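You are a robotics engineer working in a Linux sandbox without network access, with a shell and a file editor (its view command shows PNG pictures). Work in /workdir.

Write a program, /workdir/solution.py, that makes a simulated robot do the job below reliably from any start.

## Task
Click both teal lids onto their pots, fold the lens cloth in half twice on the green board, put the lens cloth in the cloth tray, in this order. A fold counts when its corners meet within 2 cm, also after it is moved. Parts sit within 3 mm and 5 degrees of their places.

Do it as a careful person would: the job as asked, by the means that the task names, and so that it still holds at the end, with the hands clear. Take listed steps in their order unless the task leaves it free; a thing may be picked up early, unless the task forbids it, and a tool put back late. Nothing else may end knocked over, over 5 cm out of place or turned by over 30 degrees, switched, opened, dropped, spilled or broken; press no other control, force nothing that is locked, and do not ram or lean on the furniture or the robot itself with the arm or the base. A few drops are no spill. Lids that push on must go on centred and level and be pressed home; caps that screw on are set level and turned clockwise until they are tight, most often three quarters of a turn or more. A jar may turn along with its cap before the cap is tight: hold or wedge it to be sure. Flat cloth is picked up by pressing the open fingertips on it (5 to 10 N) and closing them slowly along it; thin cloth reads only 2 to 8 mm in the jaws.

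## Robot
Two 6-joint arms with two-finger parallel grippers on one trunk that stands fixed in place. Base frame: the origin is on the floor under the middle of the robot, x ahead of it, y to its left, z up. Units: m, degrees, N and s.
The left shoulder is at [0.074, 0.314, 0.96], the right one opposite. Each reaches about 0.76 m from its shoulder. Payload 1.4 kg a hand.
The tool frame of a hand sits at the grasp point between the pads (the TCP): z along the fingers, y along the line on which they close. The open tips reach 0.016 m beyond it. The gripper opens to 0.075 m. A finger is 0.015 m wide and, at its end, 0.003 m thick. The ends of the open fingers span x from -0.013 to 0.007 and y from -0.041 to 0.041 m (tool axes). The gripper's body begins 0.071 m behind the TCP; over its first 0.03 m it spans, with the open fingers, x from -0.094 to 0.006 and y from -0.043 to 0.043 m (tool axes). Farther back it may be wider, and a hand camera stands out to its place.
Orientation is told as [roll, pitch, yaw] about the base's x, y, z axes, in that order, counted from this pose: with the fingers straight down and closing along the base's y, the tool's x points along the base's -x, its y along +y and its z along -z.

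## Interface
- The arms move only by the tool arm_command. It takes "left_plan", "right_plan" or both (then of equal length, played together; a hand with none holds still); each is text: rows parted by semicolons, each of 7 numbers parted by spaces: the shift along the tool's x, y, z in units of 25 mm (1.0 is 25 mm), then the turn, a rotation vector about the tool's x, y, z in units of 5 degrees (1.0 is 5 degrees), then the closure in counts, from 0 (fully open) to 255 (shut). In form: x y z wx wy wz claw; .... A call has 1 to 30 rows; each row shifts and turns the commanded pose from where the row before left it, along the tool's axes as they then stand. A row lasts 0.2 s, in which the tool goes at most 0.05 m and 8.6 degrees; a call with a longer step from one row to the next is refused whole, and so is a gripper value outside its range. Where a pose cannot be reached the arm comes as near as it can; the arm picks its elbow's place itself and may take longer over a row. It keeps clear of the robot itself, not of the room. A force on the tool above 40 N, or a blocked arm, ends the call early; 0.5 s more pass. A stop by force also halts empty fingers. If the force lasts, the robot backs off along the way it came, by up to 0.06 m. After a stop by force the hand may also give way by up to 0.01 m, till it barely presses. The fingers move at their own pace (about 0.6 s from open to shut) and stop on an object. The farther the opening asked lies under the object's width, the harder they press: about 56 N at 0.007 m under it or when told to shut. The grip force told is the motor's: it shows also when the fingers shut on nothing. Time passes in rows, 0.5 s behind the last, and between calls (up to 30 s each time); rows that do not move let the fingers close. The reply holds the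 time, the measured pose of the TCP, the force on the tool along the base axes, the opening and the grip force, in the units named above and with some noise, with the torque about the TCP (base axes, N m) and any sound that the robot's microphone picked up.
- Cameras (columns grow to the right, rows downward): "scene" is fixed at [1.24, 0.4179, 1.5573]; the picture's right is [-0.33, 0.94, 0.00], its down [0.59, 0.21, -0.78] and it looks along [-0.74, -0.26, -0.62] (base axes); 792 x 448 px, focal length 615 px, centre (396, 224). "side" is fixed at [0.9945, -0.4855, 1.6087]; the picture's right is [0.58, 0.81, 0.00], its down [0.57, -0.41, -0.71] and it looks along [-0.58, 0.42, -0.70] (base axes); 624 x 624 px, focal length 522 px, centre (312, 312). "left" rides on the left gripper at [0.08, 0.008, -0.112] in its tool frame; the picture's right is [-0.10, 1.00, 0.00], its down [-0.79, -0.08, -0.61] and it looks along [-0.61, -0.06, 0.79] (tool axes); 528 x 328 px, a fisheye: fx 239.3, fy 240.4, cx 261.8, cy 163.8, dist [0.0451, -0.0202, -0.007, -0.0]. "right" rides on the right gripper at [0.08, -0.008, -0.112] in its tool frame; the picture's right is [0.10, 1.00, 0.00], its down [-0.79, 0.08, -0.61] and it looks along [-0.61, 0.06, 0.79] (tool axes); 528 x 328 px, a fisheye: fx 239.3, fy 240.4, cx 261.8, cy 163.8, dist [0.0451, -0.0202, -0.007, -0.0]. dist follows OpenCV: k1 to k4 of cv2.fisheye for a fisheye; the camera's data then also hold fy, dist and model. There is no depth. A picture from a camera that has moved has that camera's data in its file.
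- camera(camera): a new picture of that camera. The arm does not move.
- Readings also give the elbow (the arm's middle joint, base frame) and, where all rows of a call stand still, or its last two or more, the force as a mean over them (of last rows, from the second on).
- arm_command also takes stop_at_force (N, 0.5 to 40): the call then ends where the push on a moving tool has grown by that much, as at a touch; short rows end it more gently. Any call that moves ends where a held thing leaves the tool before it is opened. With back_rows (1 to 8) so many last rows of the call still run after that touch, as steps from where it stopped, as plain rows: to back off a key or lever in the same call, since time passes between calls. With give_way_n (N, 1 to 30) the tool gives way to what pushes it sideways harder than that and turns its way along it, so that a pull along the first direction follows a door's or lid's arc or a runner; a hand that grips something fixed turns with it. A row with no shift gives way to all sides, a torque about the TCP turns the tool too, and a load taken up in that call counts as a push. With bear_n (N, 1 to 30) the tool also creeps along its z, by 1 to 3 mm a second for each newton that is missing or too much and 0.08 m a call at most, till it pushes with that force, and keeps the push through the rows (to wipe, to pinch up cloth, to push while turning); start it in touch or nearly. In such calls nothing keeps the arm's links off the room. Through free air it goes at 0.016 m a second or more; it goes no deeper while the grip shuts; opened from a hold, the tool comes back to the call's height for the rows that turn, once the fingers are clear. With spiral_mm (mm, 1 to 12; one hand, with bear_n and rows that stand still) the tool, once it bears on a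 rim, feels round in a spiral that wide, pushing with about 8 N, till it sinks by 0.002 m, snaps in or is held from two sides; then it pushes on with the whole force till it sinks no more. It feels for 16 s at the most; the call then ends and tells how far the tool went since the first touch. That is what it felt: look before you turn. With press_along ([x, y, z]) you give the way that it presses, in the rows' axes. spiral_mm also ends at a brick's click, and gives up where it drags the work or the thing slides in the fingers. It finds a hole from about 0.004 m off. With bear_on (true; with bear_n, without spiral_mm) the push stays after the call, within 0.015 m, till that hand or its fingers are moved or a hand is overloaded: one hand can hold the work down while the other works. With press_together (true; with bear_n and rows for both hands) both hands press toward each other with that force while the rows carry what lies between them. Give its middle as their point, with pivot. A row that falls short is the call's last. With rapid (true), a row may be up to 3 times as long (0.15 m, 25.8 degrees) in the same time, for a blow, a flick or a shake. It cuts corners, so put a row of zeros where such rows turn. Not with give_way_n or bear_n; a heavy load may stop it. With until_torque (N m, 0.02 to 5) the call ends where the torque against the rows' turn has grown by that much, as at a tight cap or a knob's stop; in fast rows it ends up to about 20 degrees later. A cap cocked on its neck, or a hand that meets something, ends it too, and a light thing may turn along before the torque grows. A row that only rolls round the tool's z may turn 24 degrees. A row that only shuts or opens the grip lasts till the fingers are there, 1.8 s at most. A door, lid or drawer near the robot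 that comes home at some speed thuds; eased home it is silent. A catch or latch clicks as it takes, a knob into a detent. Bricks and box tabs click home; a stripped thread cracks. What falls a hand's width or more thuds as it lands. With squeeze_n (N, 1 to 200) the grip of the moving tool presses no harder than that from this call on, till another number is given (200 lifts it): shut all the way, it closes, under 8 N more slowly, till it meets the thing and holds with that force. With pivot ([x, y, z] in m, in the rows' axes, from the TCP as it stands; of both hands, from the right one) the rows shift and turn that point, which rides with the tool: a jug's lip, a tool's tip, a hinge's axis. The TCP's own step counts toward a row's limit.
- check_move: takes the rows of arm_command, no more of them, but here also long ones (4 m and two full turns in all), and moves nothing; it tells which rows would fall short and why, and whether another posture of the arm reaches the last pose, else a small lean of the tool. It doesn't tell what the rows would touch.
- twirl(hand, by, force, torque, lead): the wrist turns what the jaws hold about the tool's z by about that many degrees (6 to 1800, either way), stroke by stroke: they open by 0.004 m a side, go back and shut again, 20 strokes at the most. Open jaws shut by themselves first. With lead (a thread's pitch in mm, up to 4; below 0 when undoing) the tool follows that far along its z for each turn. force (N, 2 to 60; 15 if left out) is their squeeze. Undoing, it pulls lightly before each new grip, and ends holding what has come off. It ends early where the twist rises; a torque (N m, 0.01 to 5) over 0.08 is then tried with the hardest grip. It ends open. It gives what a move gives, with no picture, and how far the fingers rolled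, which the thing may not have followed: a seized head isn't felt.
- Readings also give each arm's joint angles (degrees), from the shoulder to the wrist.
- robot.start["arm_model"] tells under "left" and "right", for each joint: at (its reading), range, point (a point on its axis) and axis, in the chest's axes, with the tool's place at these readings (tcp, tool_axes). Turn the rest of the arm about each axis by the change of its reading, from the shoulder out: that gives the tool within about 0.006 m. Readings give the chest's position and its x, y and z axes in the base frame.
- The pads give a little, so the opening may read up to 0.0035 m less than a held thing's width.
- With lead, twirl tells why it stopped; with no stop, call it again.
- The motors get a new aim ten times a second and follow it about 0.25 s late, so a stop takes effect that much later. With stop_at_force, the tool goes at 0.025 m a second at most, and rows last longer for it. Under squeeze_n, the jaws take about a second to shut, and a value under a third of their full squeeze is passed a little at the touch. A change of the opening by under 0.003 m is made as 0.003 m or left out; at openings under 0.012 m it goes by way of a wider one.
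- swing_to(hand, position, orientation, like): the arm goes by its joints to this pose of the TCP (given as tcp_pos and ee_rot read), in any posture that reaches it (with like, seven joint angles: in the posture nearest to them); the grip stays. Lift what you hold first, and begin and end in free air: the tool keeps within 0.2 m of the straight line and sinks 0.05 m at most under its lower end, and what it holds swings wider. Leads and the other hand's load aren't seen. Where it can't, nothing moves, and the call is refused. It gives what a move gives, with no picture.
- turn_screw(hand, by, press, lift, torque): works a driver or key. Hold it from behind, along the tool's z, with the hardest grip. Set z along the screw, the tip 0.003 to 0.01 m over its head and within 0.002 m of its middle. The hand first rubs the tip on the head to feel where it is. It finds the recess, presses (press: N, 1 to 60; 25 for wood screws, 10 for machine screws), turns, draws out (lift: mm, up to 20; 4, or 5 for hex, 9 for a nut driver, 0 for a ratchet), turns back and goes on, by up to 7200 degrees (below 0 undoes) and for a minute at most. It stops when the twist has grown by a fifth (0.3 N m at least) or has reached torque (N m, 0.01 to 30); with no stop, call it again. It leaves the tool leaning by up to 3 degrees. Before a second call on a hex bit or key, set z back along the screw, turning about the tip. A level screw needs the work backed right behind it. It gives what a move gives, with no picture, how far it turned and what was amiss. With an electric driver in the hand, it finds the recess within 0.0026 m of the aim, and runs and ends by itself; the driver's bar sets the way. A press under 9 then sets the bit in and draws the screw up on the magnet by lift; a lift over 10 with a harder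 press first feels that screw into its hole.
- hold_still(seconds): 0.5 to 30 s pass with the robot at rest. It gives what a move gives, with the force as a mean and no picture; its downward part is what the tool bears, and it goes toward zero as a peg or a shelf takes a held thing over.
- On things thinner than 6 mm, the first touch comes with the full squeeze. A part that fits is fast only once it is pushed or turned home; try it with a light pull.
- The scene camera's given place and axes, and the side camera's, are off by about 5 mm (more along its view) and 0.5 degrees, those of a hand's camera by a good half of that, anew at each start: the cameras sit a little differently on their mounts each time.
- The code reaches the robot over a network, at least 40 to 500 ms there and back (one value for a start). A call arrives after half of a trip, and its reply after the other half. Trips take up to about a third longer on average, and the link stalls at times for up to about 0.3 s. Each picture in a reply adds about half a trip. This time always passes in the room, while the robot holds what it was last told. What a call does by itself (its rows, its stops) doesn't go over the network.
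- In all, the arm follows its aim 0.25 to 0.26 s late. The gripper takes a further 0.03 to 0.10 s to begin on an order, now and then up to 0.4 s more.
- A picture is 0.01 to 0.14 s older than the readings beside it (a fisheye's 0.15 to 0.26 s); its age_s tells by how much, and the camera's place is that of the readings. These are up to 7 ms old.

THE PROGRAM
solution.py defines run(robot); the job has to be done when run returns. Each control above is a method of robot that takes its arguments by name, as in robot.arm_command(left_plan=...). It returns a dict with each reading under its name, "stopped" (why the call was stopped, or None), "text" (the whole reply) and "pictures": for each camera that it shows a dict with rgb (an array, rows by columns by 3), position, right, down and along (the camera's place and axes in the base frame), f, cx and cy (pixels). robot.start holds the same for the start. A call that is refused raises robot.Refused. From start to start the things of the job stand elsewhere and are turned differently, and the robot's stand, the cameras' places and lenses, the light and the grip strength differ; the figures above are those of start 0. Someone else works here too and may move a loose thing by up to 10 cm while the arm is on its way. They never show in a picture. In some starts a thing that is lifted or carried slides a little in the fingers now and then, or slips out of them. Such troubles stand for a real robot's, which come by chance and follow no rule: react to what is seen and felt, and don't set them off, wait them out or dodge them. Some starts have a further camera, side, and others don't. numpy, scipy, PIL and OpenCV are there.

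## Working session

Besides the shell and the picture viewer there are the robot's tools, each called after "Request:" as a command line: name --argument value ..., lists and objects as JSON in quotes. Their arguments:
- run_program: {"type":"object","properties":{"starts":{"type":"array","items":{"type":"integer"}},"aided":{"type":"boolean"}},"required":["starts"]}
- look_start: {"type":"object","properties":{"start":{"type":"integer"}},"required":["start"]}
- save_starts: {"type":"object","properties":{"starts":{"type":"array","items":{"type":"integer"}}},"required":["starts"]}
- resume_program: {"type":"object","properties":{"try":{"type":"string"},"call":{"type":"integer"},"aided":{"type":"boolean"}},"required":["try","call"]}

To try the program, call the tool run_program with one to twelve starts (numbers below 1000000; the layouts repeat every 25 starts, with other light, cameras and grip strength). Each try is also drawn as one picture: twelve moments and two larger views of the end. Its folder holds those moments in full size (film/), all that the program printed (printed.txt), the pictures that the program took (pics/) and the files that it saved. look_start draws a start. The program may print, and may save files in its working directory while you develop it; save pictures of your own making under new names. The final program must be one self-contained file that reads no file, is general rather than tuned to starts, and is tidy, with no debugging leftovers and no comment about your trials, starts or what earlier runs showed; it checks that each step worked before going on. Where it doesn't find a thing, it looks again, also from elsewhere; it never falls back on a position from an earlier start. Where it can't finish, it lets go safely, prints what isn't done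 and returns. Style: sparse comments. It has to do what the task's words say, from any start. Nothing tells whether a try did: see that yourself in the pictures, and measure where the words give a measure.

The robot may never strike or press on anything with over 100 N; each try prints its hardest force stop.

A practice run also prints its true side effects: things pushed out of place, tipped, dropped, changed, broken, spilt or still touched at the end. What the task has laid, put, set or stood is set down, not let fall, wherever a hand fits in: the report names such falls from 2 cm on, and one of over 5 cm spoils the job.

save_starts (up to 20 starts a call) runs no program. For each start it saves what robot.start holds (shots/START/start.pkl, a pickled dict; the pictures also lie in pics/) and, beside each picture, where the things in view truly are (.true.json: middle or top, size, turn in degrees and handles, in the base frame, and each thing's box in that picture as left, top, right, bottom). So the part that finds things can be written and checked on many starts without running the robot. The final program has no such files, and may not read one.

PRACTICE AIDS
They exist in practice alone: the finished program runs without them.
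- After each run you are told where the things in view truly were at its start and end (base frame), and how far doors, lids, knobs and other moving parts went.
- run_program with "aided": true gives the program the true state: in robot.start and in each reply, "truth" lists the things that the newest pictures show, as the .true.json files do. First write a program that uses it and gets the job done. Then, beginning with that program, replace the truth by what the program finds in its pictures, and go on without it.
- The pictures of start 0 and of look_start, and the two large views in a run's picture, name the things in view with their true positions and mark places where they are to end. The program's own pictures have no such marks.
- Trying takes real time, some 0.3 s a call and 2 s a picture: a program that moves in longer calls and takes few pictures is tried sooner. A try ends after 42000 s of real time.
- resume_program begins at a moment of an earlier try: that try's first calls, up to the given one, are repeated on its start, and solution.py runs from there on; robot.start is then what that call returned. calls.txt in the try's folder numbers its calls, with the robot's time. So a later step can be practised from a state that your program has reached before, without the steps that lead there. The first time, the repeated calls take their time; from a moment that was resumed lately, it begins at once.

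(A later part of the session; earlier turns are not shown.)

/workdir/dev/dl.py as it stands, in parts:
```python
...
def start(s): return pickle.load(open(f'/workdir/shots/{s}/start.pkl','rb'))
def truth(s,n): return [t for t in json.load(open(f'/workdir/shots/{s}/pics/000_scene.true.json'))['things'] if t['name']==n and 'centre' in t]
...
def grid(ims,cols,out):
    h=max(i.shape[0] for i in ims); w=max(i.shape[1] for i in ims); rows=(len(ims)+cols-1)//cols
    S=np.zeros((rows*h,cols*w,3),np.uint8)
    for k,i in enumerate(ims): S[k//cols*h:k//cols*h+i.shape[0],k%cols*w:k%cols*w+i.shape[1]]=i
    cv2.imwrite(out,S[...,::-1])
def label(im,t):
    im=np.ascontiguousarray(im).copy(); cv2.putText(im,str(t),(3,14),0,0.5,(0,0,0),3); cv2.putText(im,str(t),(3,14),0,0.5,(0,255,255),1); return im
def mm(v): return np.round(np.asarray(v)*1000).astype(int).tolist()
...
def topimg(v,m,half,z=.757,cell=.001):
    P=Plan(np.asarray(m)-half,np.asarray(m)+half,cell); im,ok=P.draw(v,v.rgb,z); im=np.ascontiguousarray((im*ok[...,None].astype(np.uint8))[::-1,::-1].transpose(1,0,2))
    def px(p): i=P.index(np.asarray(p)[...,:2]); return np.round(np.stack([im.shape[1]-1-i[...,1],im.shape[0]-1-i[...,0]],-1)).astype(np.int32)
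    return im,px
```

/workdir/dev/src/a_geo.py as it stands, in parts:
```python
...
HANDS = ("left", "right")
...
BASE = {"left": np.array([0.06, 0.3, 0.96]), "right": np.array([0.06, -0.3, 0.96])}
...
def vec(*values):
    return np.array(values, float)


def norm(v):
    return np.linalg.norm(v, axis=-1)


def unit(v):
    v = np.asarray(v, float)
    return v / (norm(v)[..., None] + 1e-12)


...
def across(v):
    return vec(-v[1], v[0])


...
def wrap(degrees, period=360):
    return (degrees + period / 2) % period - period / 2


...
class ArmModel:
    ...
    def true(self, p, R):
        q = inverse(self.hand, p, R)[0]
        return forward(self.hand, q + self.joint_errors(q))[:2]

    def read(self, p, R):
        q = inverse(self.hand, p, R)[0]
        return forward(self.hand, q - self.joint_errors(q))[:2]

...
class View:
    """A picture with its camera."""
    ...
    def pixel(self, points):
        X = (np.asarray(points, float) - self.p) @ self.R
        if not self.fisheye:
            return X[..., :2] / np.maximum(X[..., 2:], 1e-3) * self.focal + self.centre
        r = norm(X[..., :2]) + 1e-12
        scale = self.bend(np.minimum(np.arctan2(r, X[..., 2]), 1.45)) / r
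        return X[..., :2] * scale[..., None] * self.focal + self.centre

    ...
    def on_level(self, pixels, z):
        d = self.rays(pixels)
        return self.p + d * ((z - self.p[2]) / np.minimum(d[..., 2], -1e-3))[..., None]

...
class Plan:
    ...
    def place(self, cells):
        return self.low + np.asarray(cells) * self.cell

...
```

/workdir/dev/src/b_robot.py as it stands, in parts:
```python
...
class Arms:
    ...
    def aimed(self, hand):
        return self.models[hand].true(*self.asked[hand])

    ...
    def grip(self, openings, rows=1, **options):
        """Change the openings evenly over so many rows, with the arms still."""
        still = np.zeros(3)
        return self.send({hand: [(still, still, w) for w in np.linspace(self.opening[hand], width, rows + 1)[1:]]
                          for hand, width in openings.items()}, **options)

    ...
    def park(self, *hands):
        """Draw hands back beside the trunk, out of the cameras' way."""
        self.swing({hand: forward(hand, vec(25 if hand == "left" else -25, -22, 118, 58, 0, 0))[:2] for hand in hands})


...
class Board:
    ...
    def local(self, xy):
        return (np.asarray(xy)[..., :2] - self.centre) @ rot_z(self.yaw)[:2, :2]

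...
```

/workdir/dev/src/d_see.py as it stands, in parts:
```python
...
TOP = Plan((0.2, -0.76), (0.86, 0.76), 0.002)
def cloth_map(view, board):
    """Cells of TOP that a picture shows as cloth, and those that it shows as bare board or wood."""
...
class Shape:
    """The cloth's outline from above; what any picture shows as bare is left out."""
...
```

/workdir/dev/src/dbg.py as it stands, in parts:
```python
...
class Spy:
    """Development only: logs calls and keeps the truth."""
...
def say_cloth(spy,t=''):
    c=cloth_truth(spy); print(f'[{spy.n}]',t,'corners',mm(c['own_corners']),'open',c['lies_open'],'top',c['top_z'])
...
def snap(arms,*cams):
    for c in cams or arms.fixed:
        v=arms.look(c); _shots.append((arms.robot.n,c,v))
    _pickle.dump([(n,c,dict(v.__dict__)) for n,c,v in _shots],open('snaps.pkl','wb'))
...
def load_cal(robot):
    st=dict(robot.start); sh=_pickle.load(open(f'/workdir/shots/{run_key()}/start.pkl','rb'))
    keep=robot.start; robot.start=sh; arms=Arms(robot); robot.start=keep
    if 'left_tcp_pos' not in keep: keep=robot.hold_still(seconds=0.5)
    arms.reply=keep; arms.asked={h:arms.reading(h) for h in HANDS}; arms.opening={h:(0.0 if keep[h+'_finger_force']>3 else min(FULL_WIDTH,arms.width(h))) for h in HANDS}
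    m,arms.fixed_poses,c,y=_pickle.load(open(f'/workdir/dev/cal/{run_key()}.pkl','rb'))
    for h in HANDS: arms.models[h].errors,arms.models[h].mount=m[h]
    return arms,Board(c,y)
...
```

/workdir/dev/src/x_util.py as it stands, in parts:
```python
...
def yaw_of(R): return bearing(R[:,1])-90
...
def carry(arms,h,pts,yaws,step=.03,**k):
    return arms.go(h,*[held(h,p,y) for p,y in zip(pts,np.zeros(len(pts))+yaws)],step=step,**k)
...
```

```bash
cd /workdir/dev; cat src/d_see.py src/dbg.py src/x_util.py src/e_c.py src/e_d.py src/e_d2.py; cat show.py dl.py t13.py
```

```text
# ---------------------------------------------------------------- seeing the cloth

TOP = Plan((0.2, -0.76), (0.86, 0.76), 0.002)


def cloth_map(view, board):
    """Cells of TOP that a picture shows as cloth, and those that it shows as bare board or wood."""
    beyond = board.beyond(TOP.xy)
    image, seen = TOP.draw(view, view.smooth(0.6), board.height(TOP.xy) + 0.002)
    r, g, b = image.transpose(2, 0, 1)
    tint = np.dstack([r - (g + b) / 2, 0.866 * (g - b)]) / (image.max(-1) + 8)[..., None]
    hue, strength = np.degrees(np.arctan2(tint[..., 1], tint[..., 0])), norm(tint)
    warm = seen & (hue > 20) & (hue < 66) & (strength > 0.2)

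    def usual(cells, otherwise):
        return np.median(tint[cells], 0) if cells.sum() > 200 else otherwise

    def off(colour, palest, deepest):
        share = np.clip(tint @ colour / (colour @ colour), palest, deepest)
        return norm(tint - share[..., None] * colour)

    wood = usual(warm & (beyond > 0.01) & (strength < np.quantile(strength[warm], 0.97)) & (
        np.abs(board.local(TOP.xy)[..., 0]) < 0.3), 0.38 * toward(36))
    yellow = usual(opened(warm & (hue > bearing(wood) + 4) & (strength > norm(wood) + 0.1), 2),
                   0.58 * toward(bearing(wood) + 11))
    from_cloth, from_wood = off(yellow, 0.55, 1.4), off(wood, 0.1, 1.7)
    on_board = (hue > 20) & (hue < 72) & (strength > 0.17)
    cloth = seen & np.where(beyond < -0.005, on_board, (from_cloth < from_wood) & (from_cloth < 0.09))
    green = (hue > 80) & (strength > 0.1) & (beyond < 0.005) & (g > 40)
    return cloth, seen & ~cloth & (green | (from_wood < 0.06) & (r > 60) & (strength > 0.12))


class Shape:
    """The cloth's outline from above; what any picture shows as bare is left out."""

    def __init__(self, maps):
        cloth, bare = (np.any(parts, 0) for parts in zip(*maps))
        parts = blobs(opened(ndimage.binary_fill_holes(closed(opened(cloth & ~bare, 1), 2)), 2), 0.004 / TOP.cell ** 2)
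        if not parts:
            raise Trouble("the cloth could not be found")
        self.mask = parts[0]
        self.area = self.mask.sum() * TOP.cell ** 2
        self.middle = TOP.xy[self.mask].mean(0)
        points = ndimage.gaussian_filter1d(TOP.place(outline(self.mask)), 1.2, axis=0, mode="wrap")[::-1]
        run = np.r_[0, np.cumsum(norm(np.diff(points, axis=0)))]
        self.rim = np.c_[tuple(np.interp(np.arange(0, run[-1], TOP.cell), run, points[:, k]) for k in (0, 1))]


import json as _json, pickle as _pickle, os as _os
class Spy:
    """Development only: logs calls and keeps the truth."""
    def __init__(s,robot):
        s.r=robot; s.start=robot.start; s.Refused=robot.Refused; s.n=0; s.f=open('log.jsonl','w'); s.truth={}; s.keep(robot.start); s.t=0; s.npic=0
    def keep(s,r):
        new={}
        for t in r.get('truth') or []:
            if 'centre' in t: new.setdefault(t['name'],[]).append(t)
        s.truth.update(new)
    def __getattr__(s,name):
        def f(**k):
            r=getattr(s.r,name)(**k); s.n+=1; s.keep(r); s.t=r.get('time',s.t)
            d={a:b for a,b in r.items() if a not in('pictures','text','truth')}; d['n']=s.n; d['call']=name
            d['args']={a:(b if not a.endswith('_plan') else b.count(';')+1) for a,b in k.items()}
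            d['truth']=[t for n in('lens cloth','teal lid','lens pad holder','green board','cloth tray') for t in s.truth.get(n,[])]
            s.f.write(_json.dumps(d,default=lambda o:np.asarray(o).tolist())+'\n'); s.f.flush()
            return r
        return f
def mm(v): return np.round(np.asarray(v)*1000).astype(int).tolist()
def cloth_truth(spy): return spy.truth['lens cloth'][0]
def say_cloth(spy,t=''):
    c=cloth_truth(spy); print(f'[{spy.n}]',t,'corners',mm(c['own_corners']),'open',c['lies_open'],'top',c['top_z'])
def say_hand(arms,h,t=''):
    r=arms.reply; print(f'[{arms.robot.n}]',t,h,'tip',mm(arms.tip(h)),'F',r.get(h+'_mean force',r[h+'_force']),'w',r[h+'_width'],r[h+'_finger_force'],r['stopped'] or '')
_shots=[]
def snap(arms,*cams):
    for c in cams or arms.fixed:
        v=arms.look(c); _shots.append((arms.robot.n,c,v))
    _pickle.dump([(n,c,dict(v.__dict__)) for n,c,v in _shots],open('snaps.pkl','wb'))
def save_cal(arms,board,key):
    _os.makedirs('/workdir/dev/cal',exist_ok=True)
    _pickle.dump(({h:(m.errors,m.mount) for h,m in arms.models.items()},arms.fixed_poses,board.centre,board.yaw),open(f'/workdir/dev/cal/{key}.pkl','wb'))
def run_key(): return _os.path.basename(_os.getcwd()).split('start')[1].split('_')[0]
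def load_cal(robot):
    st=dict(robot.start); sh=_pickle.load(open(f'/workdir/shots/{run_key()}/start.pkl','rb'))
    keep=robot.start; robot.start=sh; arms=Arms(robot); robot.start=keep
    if 'left_tcp_pos' not in keep: keep=robot.hold_still(seconds=0.5)
    arms.reply=keep; arms.asked={h:arms.reading(h) for h in HANDS}; arms.opening={h:(0.0 if keep[h+'_finger_force']>3 else min(FULL_WIDTH,arms.width(h))) for h in HANDS}
    m,arms.fixed_poses,c,y=_pickle.load(open(f'/workdir/dev/cal/{run_key()}.pkl','rb'))
    for h in HANDS: arms.models[h].errors,arms.models[h].mount=m[h]
    return arms,Board(c,y)
Spy.lids=lambda s:[(mm(l['centre']),l['tilt']) for l in s.truth.get('teal lid',[])]
def leaning(hand,p,yaw,tilt):
    h=heading(hand,p); return rot_z(h)@rot_y(-tilt)@rot_z(yaw-h)@DOWN
def held(hand,p,yaw,least=0,need=4):
    p=np.asarray(p,float)
    opts=[with_tip_at(p,leaning(hand,p,yaw,t)) for t in np.arange(least,100,2.5)]
    lw=[leeway(hand,*o) for o in opts]
    for o,l in zip(opts,lw):
        if l>=need: return o
    print('unreach',hand,mm(p),yaw,round(max(lw))); return opts[int(np.argmax(lw))]
def level_aim(hand,p,yaw,least=0):
    for dy in (0,10,20,30,40,50,60,70,80,90):
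        y=yaw+np.clip(wrap(heading(hand,p)-yaw),-dy,dy)
        for t in np.arange(least,36,2.5):
            if min(leeway(hand,*with_tip_at(p+vec(0,0,dz),aim(y,t))) for dz in(0,.03))>1: return aim(y,t)
def yaw_of(R): return bearing(R[:,1])-90
def touching(p,R):
    return p-R@(TIP+vec(min(.01,-R[2,0]*.07),0,0)),R
def pinch(arms,targets,width=.035,force=7,rows=6,least=0,lift=.02,swing=True):
    Rs={h:level_aim(h,at(xy,z),yaw,least) for h,(xy,z,yaw) in targets.items()}
    P={h:at(xy,z) for h,(xy,z,yaw) in targets.items()}
    if swing: arms.swing({h:(*held(h,P[h]+.09*UP,yaw_of(Rs[h]),least),width) for h in P})
    arms.move({h:[(*touching(P[h]+.02*UP,Rs[h]),width)] for h in P},step=.03,rest=1); arms.settle({h:touching(P[h]+.016*UP,Rs[h]) for h in P},.002,1)
    arms.move({h:[touching(P[h]+.003*UP,Rs[h])] for h in P},step=.008)
    arms.press({h:-force*UP for h in P}); a={h:(arms.pose(h)[0]-touching(P[h],Rs[h])[0],arms.force(h)) for h in P}
    arms.grip({h:0.0 for h in P},rows,squeeze_n=200); b={h:(arms.pose(h)[0]-touching(P[h],Rs[h])[0],arms.force(h),arms.width(h)) for h in P}
    arms.press({h:0 for h in P},pace=4,rest=0)
    arms.move({h:[touching(P[h]+lift*UP,Rs[h])] for h in P},step=.01,rest=1)
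    for h in P: print(f'[{arms.robot.n}] t{arms.robot.t} pinch',h,'yaw',round(yaw_of(Rs[h])),'tilt',round(np.degrees(np.arccos(-Rs[h][2,2]))),'press',mm(a[h][0]),np.round(a[h][1]),'shut',mm(b[h][0]),np.round(b[h][1]),'w',b[h][2],arms.width(h))
    return {h:yaw_of(Rs[h]) for h in P}
def carry(arms,h,pts,yaws,step=.03,**k):
    return arms.go(h,*[held(h,p,y) for p,y in zip(pts,np.zeros(len(pts))+yaws)],step=step,**k)
def both(arms,mids,half,yaws,direction=90,step=.03,**k):
    g={h:[held(h,np.array(m,float)+at(toward(direction),0)*half*s,yaws[h]) for m in mids] for h,s in(('left',1),('right',-1))}
    return arms.move(g,step=step,**k)
def let_go(arms,hands,width=.035,park=True):
    arms.grip({h:width for h in hands},3)
    arms.move({h:[held(h,arms.tip(h)+vec(0,0,.09),yaw_of(arms.aimed(h)[1]))] for h in hands},step=.03)
    if park: arms.park(*hands)
def corners(arms):
    arms.look('scene'); return np.array(cloth_truth(arms.robot)['own_corners'])
def shape(arms,board): 
    snap(arms); return Shape([cloth_map(v,board) for _,_,v in _shots[-len(arms.fixed):]])
def tip_near(S,xy,r=.04,depth=.024):
    d=norm(S.rim-xy[:2]); n=len(S.rim); k=12
    sharp=norm(np.roll(S.rim,k,0)+np.roll(S.rim,-k,0)-2*S.rim); i=np.argmax(sharp*(d<r)) if d.min()<r else d.argmin()
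    near=S.mask&(norm(TOP.xy-S.rim[i])<.04); u=unit(TOP.xy[near].mean(0)-S.rim[i])
    print('  tip',mm(S.rim[i]),'truth',mm(xy),'in',round(bearing(u))); return S.rim[i]+u*depth,u
def run(robot):
    spy=Spy(robot); arms,board=load_cal(spy); h='right'
    S=shape(arms,board); c=np.array(cloth_truth(spy)['own_corners']); i=norm(S.rim-c[3,:2]).argmin(); n=len(S.rim)
    j=min((i+35)%n,(i-35)%n,key=lambda j:S.rim[j,1]); t=unit(S.rim[(j+5)%n]-S.rim[j-5]); inward=across(t)
    if not S.mask[tuple(np.round(TOP.index(S.rim[j]+inward*.01)).astype(int)[::-1])]: inward=-inward; print('rim is clockwise')
    E=S.rim[j]+inward*.014; print('E',mm(E),'corner',mm(c[3]))
    Y=pinch(arms,{h:(E,TABLE_Z,bearing(inward))},least=10); y=Y[h]
    b=board.place((-.09,-.22)); a=board.place((-.06,.2))
    carry(arms,h,[at(E,.86),at(E+(a-E)*.1,1.02),at(E+(a-E)*.4,1.17),at(a,1.17)],[y,y,y+20,y+45],rest=5); snap(arms); say_cloth(spy); say_hand(arms,h)
    carry(arms,h,[at(a+(b-a)*t,z) for t,z in((0,1.13),(.15,1.09),(.4,1.04),(.6,.96),(.8,.88),(1,.81))],y+45,rest=1); snap(arms); say_cloth(spy); say_hand(arms,h)
def run(robot):
    spy=Spy(robot); arms,board=load_cal(spy)
    S=shape(arms,board); c=np.array(cloth_truth(spy)['own_corners']); E=arms.tip('right'); kA=norm(c-E).argmax()
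    A,u=tip_near(S,c[kA]); Y=pinch(arms,{'left':(A,board.height(A),bearing(u)+20)})
    Y['right']=yaw_of(arms.aimed('right')[1]); A=arms.tip('left'); half=norm(A-E)/2+.005; print('half',half,Y)
    y=board.centre[1]; x=board.centre[0]-.15
    both(arms,[at((A+E)/2,.87),vec(x+.1,y,1.0),vec(x+.27,y,1.05)],half,Y,rest=5); snap(arms); say_cloth(spy); say_hand(arms,'left'); say_hand(arms,'right')
    both(arms,[vec(x+.27,y,1.0),vec(x+.22,y,.95),vec(x+.14,y,.91),vec(x+.07,y,.85),vec(x,y,.79)],half,Y,rest=2)
    let_go(arms,['right']); S=shape(arms,board); say_cloth(spy); c=np.array(cloth_truth(spy)['own_corners'])
    kD=max((kA+1)%4,(kA+3)%4,key=lambda k:c[k,0]); D,u=tip_near(S,c[kD])
    Y.update(pinch(arms,{'right':(D,board.height(D),wrap(bearing(u),180))})); A,D=arms.tip('left'),arms.tip('right'); d=bearing(A-D); half=norm(A-D)/2+.004; print('half',half,d,Y)
    Y={h:Y[h]+90-d for h in Y}; Y['right']=wrap(Y['right']); print(Y)
    m=(A+D)/2
    arms.move({h:[held(h,at(p,z)+at(toward(d+(90-d)*t),0)*half*s,Y[h]-(90-d)*(1-t)) for p,z,t in((m,.85,0),(m,.95,.3),((x+.05,y),1.08,1))] for h,s in(('left',1),('right',-1))},step=.03,rest=5)
    snap(arms); say_cloth(spy); say_hand(arms,'left'); say_hand(arms,'right')
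def run(robot):
    spy=Spy(robot); arms,board=load_cal(spy); snap(arms,'left','right')
    Y={h:yaw_of(arms.aimed(h)[1]) for h in HANDS}; y=board.centre[1]; x=board.centre[0]-.15; half=.128
    both(arms,[vec(x+.05,y,1.05),vec(x+.08,y,1.0),vec(x+.16,y,.93),vec(x+.22,y,.86)],half,Y,rest=3); snap(arms,'scene','side','left','right'); say_cloth(spy)
exec(open('dl.py').read())
# show.py run[,run] [cols] [size] [cams]: fixed cameras cropped about the board, hand cameras whole
cols=int(sys.argv[2]) if len(sys.argv)>2 else 4; S=int(sys.argv[3]) if len(sys.argv)>3 else 460
sel=sys.argv[4].split(',') if len(sys.argv)>4 else None
ims=[]
for run in sys.argv[1].split(','):
  for run in sorted(os.path.basename(g) for g in glob.glob(f'/workdir/runs/{run}*')):
    st=int(run.split('start')[1].split('_')[0])%25; c=np.array(truth(st,'green board')[0]['centre'])+vec(-.04,-.03,.1)
    for n,cam,v in snaps(run):
        if sel and cam not in sel: continue
        if cam in HANDS: im=cv2.resize(v.rgb[:,40:-40],None,fx=S/448,fy=S/448,interpolation=cv2.INTER_CUBIC)
        else:
            u=v.pixel(c); k=S/(0.64*v.focal[0]/norm(c-v.p)); im=cv2.warpAffine(v.rgb,np.array([[k,0,S/2-k*u[0]],[0,k,S*.4-k*u[1]]]),(S,int(S*.85)),flags=cv2.INTER_CUBIC)
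        ims.append(label(im,f'{run} {n} {cam}'))
grid(ims,cols,'s1.png')
import json,glob,os,pickle,sys
for _f in os.environ.get('MODS','a_geo b_robot').split(): exec(open(f'/workdir/dev/src/{_f}.py').read())
np.set_printoptions(suppress=True,linewidth=200)
def loadpic(f):
    d=json.load(open(f[:-4]+'.json')); d['rgb']=cv2.imread(f)[...,::-1].copy(); return d
def start(s): return pickle.load(open(f'/workdir/shots/{s}/start.pkl','rb'))
def truth(s,n): return [t for t in json.load(open(f'/workdir/shots/{s}/pics/000_scene.true.json'))['things'] if t['name']==n and 'centre' in t]
def mkview(d):
    v=View.__new__(View); v.__dict__.update(d); return v
def snaps(run): return [(n,c,mkview(d)) for n,c,d in pickle.load(open(f'/workdir/runs/{run}/snaps.pkl','rb'))]
def grid(ims,cols,out):
    h=max(i.shape[0] for i in ims); w=max(i.shape[1] for i in ims); rows=(len(ims)+cols-1)//cols
    S=np.zeros((rows*h,cols*w,3),np.uint8)
    for k,i in enumerate(ims): S[k//cols*h:k//cols*h+i.shape[0],k%cols*w:k%cols*w+i.shape[1]]=i
    cv2.imwrite(out,S[...,::-1])
def label(im,t):
    im=np.ascontiguousarray(im).copy(); cv2.putText(im,str(t),(3,14),0,0.5,(0,0,0),3); cv2.putText(im,str(t),(3,14),0,0.5,(0,255,255),1); return im
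def mm(v): return np.round(np.asarray(v)*1000).astype(int).tolist()
class Replay:
    def __init__(s,run,st):
        s.start=start(st); s.files=sorted(f for f in glob.glob(f'/workdir/runs/{run}/pics/*.png') if not os.path.basename(f).startswith('000')); s.i=0
        s.last=s.start
    def camera(s,camera):
        f=s.files[s.i]; s.i+=1; assert camera in f,(camera,f); return {'pictures':{camera:loadpic(f)}}
    def arm_command(s,**k): return s.start
def topimg(v,m,half,z=.757,cell=.001):
    P=Plan(np.asarray(m)-half,np.asarray(m)+half,cell); im,ok=P.draw(v,v.rgb,z); im=np.ascontiguousarray((im*ok[...,None].astype(np.uint8))[::-1,::-1].transpose(1,0,2))
    def px(p): i=P.index(np.asarray(p)[...,:2]); return np.round(np.stack([im.shape[1]-1-i[...,1],im.shape[0]-1-i[...,0]],-1)).astype(np.int32)
    return im,px
exec(open('dl.py').read())
run=sys.argv[1]; idx=[int(i) for i in sys.argv[2].split(',')]; c=np.array(eval(sys.argv[3])); W=float(sys.argv[4]); S=int(sys.argv[5]) if len(sys.argv)>5 else 600
L={d['n']:d for d in map(json.loads,open(f'../runs/{run}/log.jsonl'))}; ims=[]
for n,cam,v in snaps(run):
    if n not in idx: continue
    u=v.pixel(c); k=S/(W*v.focal[0]/norm(c-v.p)); im=cv2.warpAffine(v.rgb,np.array([[k,0,S/2-k*u[0]],[0,k,S/2-k*u[1]]]),(S,S),flags=cv2.INTER_CUBIC)
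    for t in L[n]['truth']:
        if t['name']=='lens cloth':
            for j,p in enumerate(t['own_corners']): w=tuple(np.round((v.pixel(p)-u)*k+S/2).astype(int).tolist()); cv2.circle(im,w,4,(255,0,0),1); cv2.putText(im,str(j),w,0,.5,(255,0,0),1)
    ims.append(label(im,f'{n} {cam}'))
grid(ims,min(len(ims),3),'s1.png')
```

```bash
cd /workdir/dev; python3 show.py 016,018 4 440; cat ../runs/018_start0/printed.txt; python3 - <<'E'
import json
print(json.dumps([t for t in json.load(open('/workdir/shots/0/pics/000_scene.true.json'))['things'] if 'cloth' in t['name'] or 'board' in t['name']],indent=0)[:2500].replace('\n',' '))
E
```

```text
  tip [439, 96] truth [462, 104, 780] in -67
[10] t83.1 pinch left yaw -47 tilt 0 press [0, 0, 3] [-1. -0.  8.] shut [5, 4, 3] [0. 1. 8.] w 0.002 0.0018
half 0.157836920088005 {'left': np.float64(-47.47217436109173), 'right': np.float64(16.44974930652259)}
[13]  corners [[646, 13, 835], [617, 163, 1034], [644, -39, 870], [597, -150, 982]] open 0.19 top 1.074
[13]  left tip [607, 150, 1051] F [-2.26, 0.57, -1.31] w 0.0018 56.1 
[13]  right tip [604, -165, 1053] F [-2.19, -0.5, -1.3] w 0.0013 52.7 
[19]  corners [[568, 18, 763], [342, 173, 776], [545, -45, 763], [365, -183, 766]] open 0.45 top 0.805
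  tip [562, 18] truth [568, 18, 763] in -169
[27] t116.3 pinch right yaw 11 tilt 23 press [-3, -1, 4] [ 1. -0.  8.] shut [-4, 0, 4] [1. 0. 8.] w 0.0016 0.0016
half 0.12454591560333148 147.1879321681386 {'left': np.float64(-47.47217436109173), 'right': np.float64(10.720385699663467)}
{'left': np.float64(-104.66010652923032), 'right': np.float64(-46.46754646847512)}
[30]  corners [[410, -138, 1077], [411, 125, 1065], [368, -51, 858], [332, -128, 808]] open 0.14 top 1.088
[30]  left tip [388, 118, 1077] F [-0.12, 0.02, -0.5] w 0.0018 56.0 
[30]  right tip [390, -131, 1078] F [0.74, 1.22, 0.74] w 0.0016 55.7 
[ { "name": "lens cloth", "centre": [ 0.469, -0.308, 0.77 ], "corners": [ [ 0.566, -0.263, 0.751 ], [ 0.36, -0.224, 0.751 ], [ 0.339, -0.34, 0.751 ], [ 0.468, -0.423, 0.751 ] ], "top_z": 0.808, "own_corners": [ [ 0.567, -0.278, 0.751 ], [ 0.519, -0.367, 0.751 ], [ 0.489, -0.356, 0.781 ], [ 0.36, -0.224, 0.751 ] ], "lies_open": 0.3, "box": [ 142, 200, 251, 278 ] }, { "name": "green board", "top": [ 0.494, -0.007, 0.762 ], "size": [ 0.36, 0.34 ], "yaw": -92.0 }, { "name": "cloth tray", "top": [ 0.45, 0.581, 0.754 ], "size": [ 0.222, 0.222 ], "yaw": -89.0 }, { "name": "green board", "centre": [ 0.494, -0.007, 0.756 ], "size": [ 0.36, 0.34, 0.012 ], "yaw": -92.0, "tilt": 0, "foot_top_z": [ 0.75, 0.762 ], "box": [ 181, 209, 435, 380 ] }, { "name": "cloth tray", "centre": [ 0.45, 0.581, 0.76 ], "size": [ 0.23, 0.23, 0.02 ], "yaw": -89.0, "tilt": 0, "foot_top_z": [ 0.75, 0.77 ], "box": [ 566, 278, 725, 419 ] } ]
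```

View /workdir/dev/s1.png

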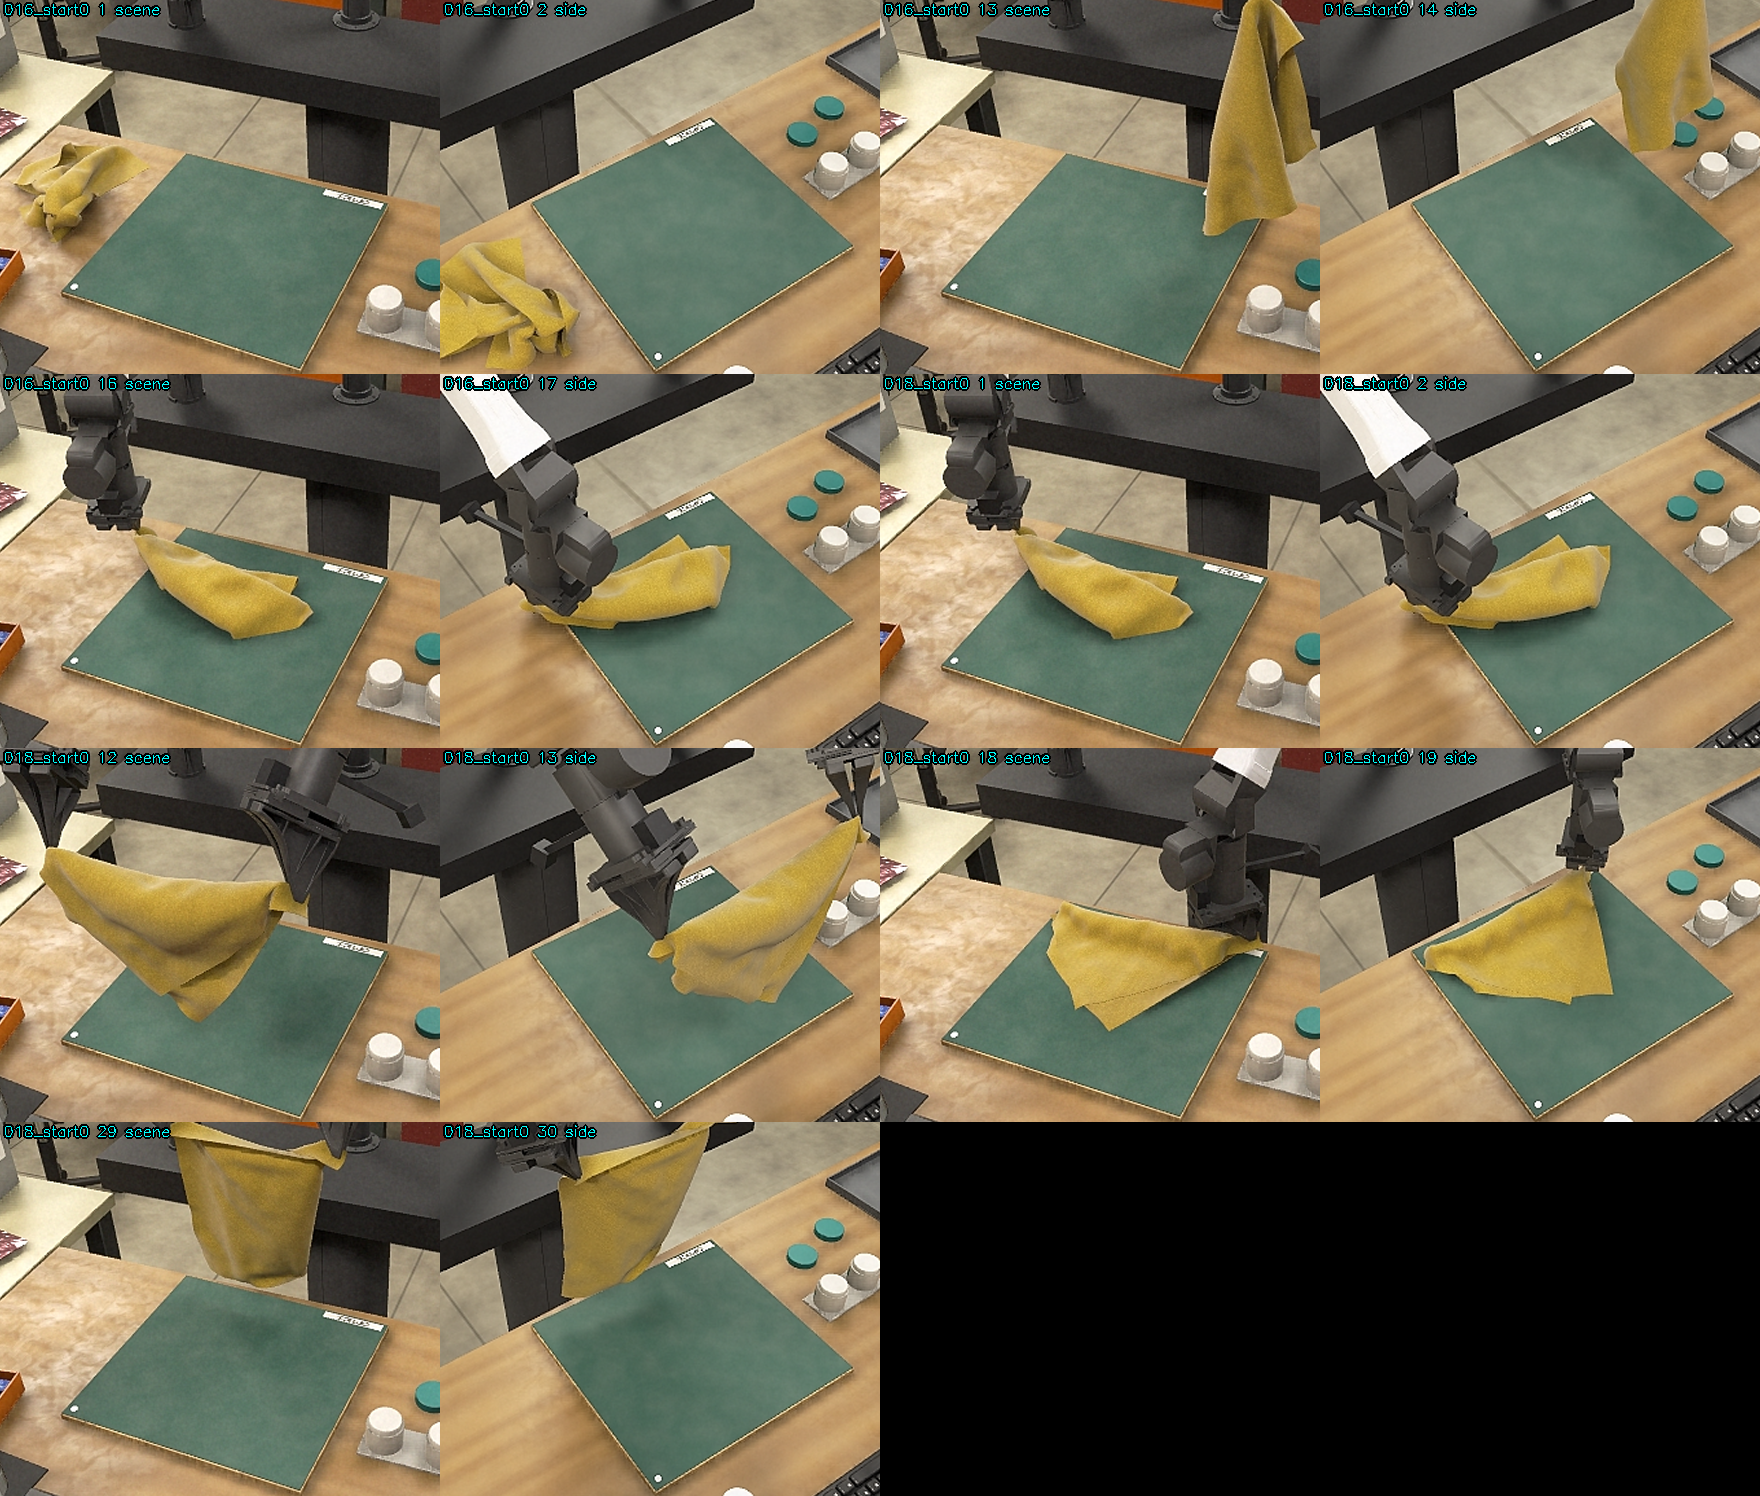

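View /workdir/start0/pics/000_scene.png

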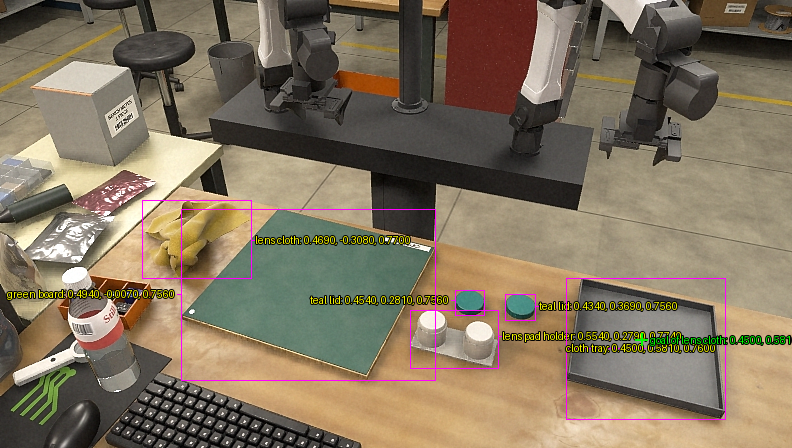

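```bash
cd /workdir/dev; cat > t14.py <<'E'
exec(open('dl.py').read())
for s in range(25):
    b=[t for t in truth(s,'green board')][0]; c=truth(s,'lens cloth')[0]; t=truth(s,'cloth tray')[0]; h=truth(s,'lens pad holder')[0]
    B=Board(b['centre'][:2],wrap(b['yaw'],90))
    rl=[norm(B.place((x,.13))-BASE['left'][:2]) for x in(-.14,0,.14)]; rr=[norm(B.place((x,-.13))-BASE['right'][:2]) for x in(-.14,0,.14)]
    print(s,mm(b['centre'][:2]),round(B.yaw),'L',mm(rl),'R',mm(rr),'cloth',mm(B.local(c['centre'])),'c3',mm(B.local(c['own_corners'][3])),'holder',mm(B.local(h['centre'])),'tray',mm(B.local(t['centre'])),'side' in start(s)['pictures'])
E
python3 t14.py
cat > src/e_d2.py <<'E'
def run(robot):
    spy=Spy(robot); arms,board=load_cal(spy)
    Y={h:yaw_of(arms.aimed(h)[1]) for h in HANDS}; y=board.centre[1]; x=board.centre[0]-.15; half=.128
    arms.grip({'left':.035},2); arms.park('left'); snap(arms); say_cloth(spy)
    carry(arms,'right',[vec(.42,-.05,1.19)],0,rest=5); snap(arms); say_cloth(spy)
E
./build.sh a_geo.py b_robot.py c_lids.py d_see.py dbg.py x_util.py e_d2.py
```

```text
0 [494, -7] -2 L [345, 473, 606] R [335, 459, 591] cloth [-14, -302] c3 [-126, -222] holder [50, 288] tray [-64, 586] True
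1 [519, -55] -2 L [391, 515, 646] R [337, 469, 605] cloth [-62, -384] c3 [-164, -320] holder [42, 264] tray [-52, 506] True
2 [541, 52] 1 L [360, 493, 629] R [408, 532, 662] cloth [-71, -360] c3 [-201, -323] holder [35, 257] tray [-62, 514] True
3 [461, -84] -1 L [364, 477, 601] R [273, 408, 545] cloth [-48, -321] c3 [-148, -263] holder [31, 288] tray [-80, 561] True
4 [468, -102] 6 L [384, 480, 593] R [287, 427, 567] cloth [-82, -301] c3 [-176, -183] holder [74, 309] tray [-25, 558] True
5 [454, -82] 5 L [359, 458, 575] R [277, 415, 554] cloth [-56, -334] c3 [-104, -199] holder [52, 299] tray [12, 540] True
6 [501, -119] 1 L [417, 525, 646] R [307, 446, 586] cloth [-21, -281] c3 [-84, -209] holder [68, 282] tray [-43, 510] True
7 [566, -145] -3 L [484, 602, 728] R [361, 500, 639] cloth [-57, -266] c3 [-152, -212] holder [9, 306] tray [-63, 553] True
8 [514, -88] -2 L [407, 526, 654] R [322, 457, 594] cloth [-25, -313] c3 [-91, -198] holder [24, 283] tray [-55, 530] True
9 [524, -128] -1 L [440, 553, 677] R [325, 464, 603] cloth [-46, -260] c3 [-136, -193] holder [18, 281] tray [-55, 559] True
10 [500, 39] -3 L [331, 466, 603] R [365, 481, 608] cloth [0, -315] c3 [-88, -251] holder [18, 283] tray [-53, 503] True
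11 [504, -162] -3 L [450, 560, 681] R [298, 437, 577] cloth [-17, -330] c3 [-97, -234] holder [53, 313] tray [-51, 518] True
12 [511, -67] -7 L [395, 524, 657] R [320, 447, 581] cloth [6, -304] c3 [-123, -263] holder [4, 301] tray [-123, 500] True
13 [518, -159] -4 L [458, 571, 695] R [310, 449, 589] cloth [-17, -284] c3 [-133, -224] holder [28, 305] tray [-62, 555] True
14 [469, -78] 4 L [367, 471, 590] R [290, 428, 567] cloth [-76, -277] c3 [-188, -215] holder [57, 318] tray [14, 546] True
15 [561, -125] 0 L [466, 581, 706] R [364, 503, 643] cloth [-77, -292] c3 [-202, -222] holder [64, 300] tray [-41, 539] True
16 [469, -115] 1 L [392, 497, 615] R [276, 415, 554] cloth [-52, -294] c3 [-163, -205] holder [42, 287] tray [-47, 531] True
17 [567, -198] -6 L [520, 638, 763] R [354, 494, 634] cloth [18, -279] c3 [-66, -216] holder [14, 343] tray [-86, 550] True
18 [501, -21] -3 L [359, 487, 620] R [333, 459, 591] cloth [8, -285] c3 [-70, -210] holder [16, 277] tray [-38, 533] True
19 [461, -132] -4 L [398, 509, 632] R [257, 394, 532] cloth [-29, -323] c3 [-147, -269] holder [14, 308] tray [-85, 529] True
20 [520, -65] -5 L [400, 527, 659] R [331, 461, 595] cloth [-36, -289] c3 [-112, -229] holder [8, 305] tray [-102, 531] True
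21 [546, -179] -3 L [491, 604, 726] R [339, 479, 619] cloth [-20, -330] c3 [-107, -252] holder [31, 285] tray [-27, 515] True
22 [494, -142] 1 L [429, 533, 650] R [297, 437, 577] cloth [-29, -328] c3 [-106, -265] holder [80, 319] tray [-16, 550] True
23 [446, -136] 0 L [393, 493, 609] R [248, 387, 527] cloth [-31, -308] c3 [-92, -202] holder [47, 303] tray [-46, 520] True
24 [526, -183] 0 L [481, 585, 701] R [326, 466, 606] cloth [-61, -331] c3 [-138, -234] holder [44, 277] tray [-65, 531] True
built
```

Request:
resume_program --try "018_start0" --call 72 --aided true

```text
start 0: the program ran to its end; ended at 130 s after 7 calls; force stops 0; side effects: optics cloth is still touched; picture: runs/021_start0/film.png
truly, at the start (base frame, m): lens pad holder middle [0.554, 0.279, 0.774], turned -89.0 degrees; teal lid middle [0.434, 0.369, 0.756], turned -79.0 degrees; teal lid middle [0.454, 0.281, 0.756], turned -73.0 degrees; lens cloth middle [0.469, -0.308, 0.77], its own corners [[0.567, -0.278, 0.751], [0.519, -0.367, 0.751], [0.489, -0.356, 0.781], [0.36, -0.224, 0.751]], 30% lying open; green board top [0.494, -0.007, 0.762], turned -92.0 degrees; cloth tray top [0.45, 0.581, 0.754], turned -89.0 degrees; green board middle [0.494, -0.007, 0.756], turned -92.0 degrees; cloth tray middle [0.45, 0.581, 0.76], turned -89.0 degrees
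truly, at the end (base frame, m): lens pad holder middle [0.554, 0.279, 0.774], turned -89.0 degrees; teal lid middle [0.434, 0.369, 0.756], turned -79.0 degrees; teal lid middle [0.454, 0.281, 0.756], turned -73.0 degrees; lens cloth middle [0.402, -0.052, 0.976], its own corners [[0.444, -0.054, 1.196], [0.392, 0.001, 0.902], [0.41, -0.064, 0.772], [0.455, -0.083, 0.907]], 11% lying open; green board top [0.494, -0.007, 0.762], turned -92.0 degrees; cloth tray top [0.45, 0.581, 0.754], turned -89.0 degrees; cloth tray middle [0.45, 0.581, 0.76], turned -89.0 degrees; green board middle [0.494, -0.007, 0.756], turned -92.0 degrees
[4]  corners [[410, -138, 1076], [351, -57, 809], [362, -54, 763], [449, -126, 820]] open 0.1 top 1.085
[7]  corners [[444, -54, 1196], [394, 6, 903], [415, -61, 772], [454, -87, 907]] open 0.11 top 1.196
```

```bash
cd /workdir/dev; cat >> src/d_see.py <<'E'
    def along(self, index, length):
        return self.rim[int(round(index + length / TOP.cell)) % len(self.rim)]

    def tips(self):
        ahead, behind = (unit(np.roll(self.rim, k, 0) - self.rim) for k in (-12, 12))
        convex = ahead[:, 0] * behind[:, 1] > ahead[:, 1] * behind[:, 0]
        sharp = np.where(convex, (ahead * behind).sum(1), -1)
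        peaks = (sharp == ndimage.maximum_filter1d(sharp, 21, mode="wrap")) & (sharp > -0.7)
        return [Tip(self.rim, i) for i in np.flatnonzero(peaks)]


def fit_line(points):
    """A point of the line through these points, and its direction from the first to the last."""
    middle = points.mean(0)
    way = np.linalg.svd(points - middle, full_matrices=False)[2][0]
    return middle, way * np.sign(way @ (points[-1] - points[0]))


def meeting(a, b):
    return a[0] + a[1] * ((b[0] - a[0]) @ across(b[1])) / (a[1] @ across(b[1]) + 1e-9)


class Tip:
    """A point of the outline, with the ways its two edges leave it and how far they run straight."""

    def __init__(self, rim, index):
        self.index = index
        sides = [rim[(index + sense * np.arange(len(rim) // 2)) % len(rim)] for sense in (1, -1)]
        lines = [fit_line(side[4:20]) for side in sides]
        self.ways = [line[1] for line in lines]
        self.angle = np.degrees(np.arccos(np.clip(self.ways[0] @ self.ways[1], -1, 1)))
        self.inward = unit(self.ways[0] + self.ways[1])
        self.place = meeting(*lines) if norm(meeting(*lines) - rim[index]) < 0.01 else rim[index]
        self.runs = [TOP.cell * next((k for k in range(8, len(side)) if np.abs(
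            (side[3:k] - side[3]) @ across(unit(side[k] - side[3]))).max() > 0.003 + k * TOP.cell / 40), len(side))
            for side in sides]
E
python3 - <<'E'
import re
s=open('/workdir/dev/src/d_see.py').read()
s=s.replace("for k in (0, 1))]\n\n\n    def along","for k in (0, 1))]\n\n    def along")
open('/workdir/dev/src/d_see.py','w').write(s)
E
cat > t15.py <<'E'
exec(open('dl.py').read())
ims=[]
for s in range(25):
    st=start(s); b=truth(s,'green board')[0]; B=Board(b['centre'][:2],wrap(b['yaw'],90)); c=np.array(truth(s,'lens cloth')[0]['own_corners'])
    v=View(st['pictures']['scene']); S=Shape([cloth_map(v,B)])
    im,px=topimg(v,S.middle,.175,z=.752)
    T=S.tips()
    for t in T:
        for w,r in zip(t.ways,t.runs): cv2.line(im,tuple(px(t.place).tolist()),tuple(px(t.place+w*r).tolist()),(0,0,255),1)
        cv2.putText(im,str(round(t.angle)),tuple(px(t.place).tolist()),0,.45,(0,0,255),1)
    for k,p in enumerate(c): cv2.circle(im,tuple(px(v.on_level(v.pixel(p),.752)).tolist()),4,(255,0,0),1)
    ims.append(label(im,s))
grid(ims,5,'s1.png')
E
MODS="a_geo b_robot d_see" python3 t15.py
```

```text
(no output)
```

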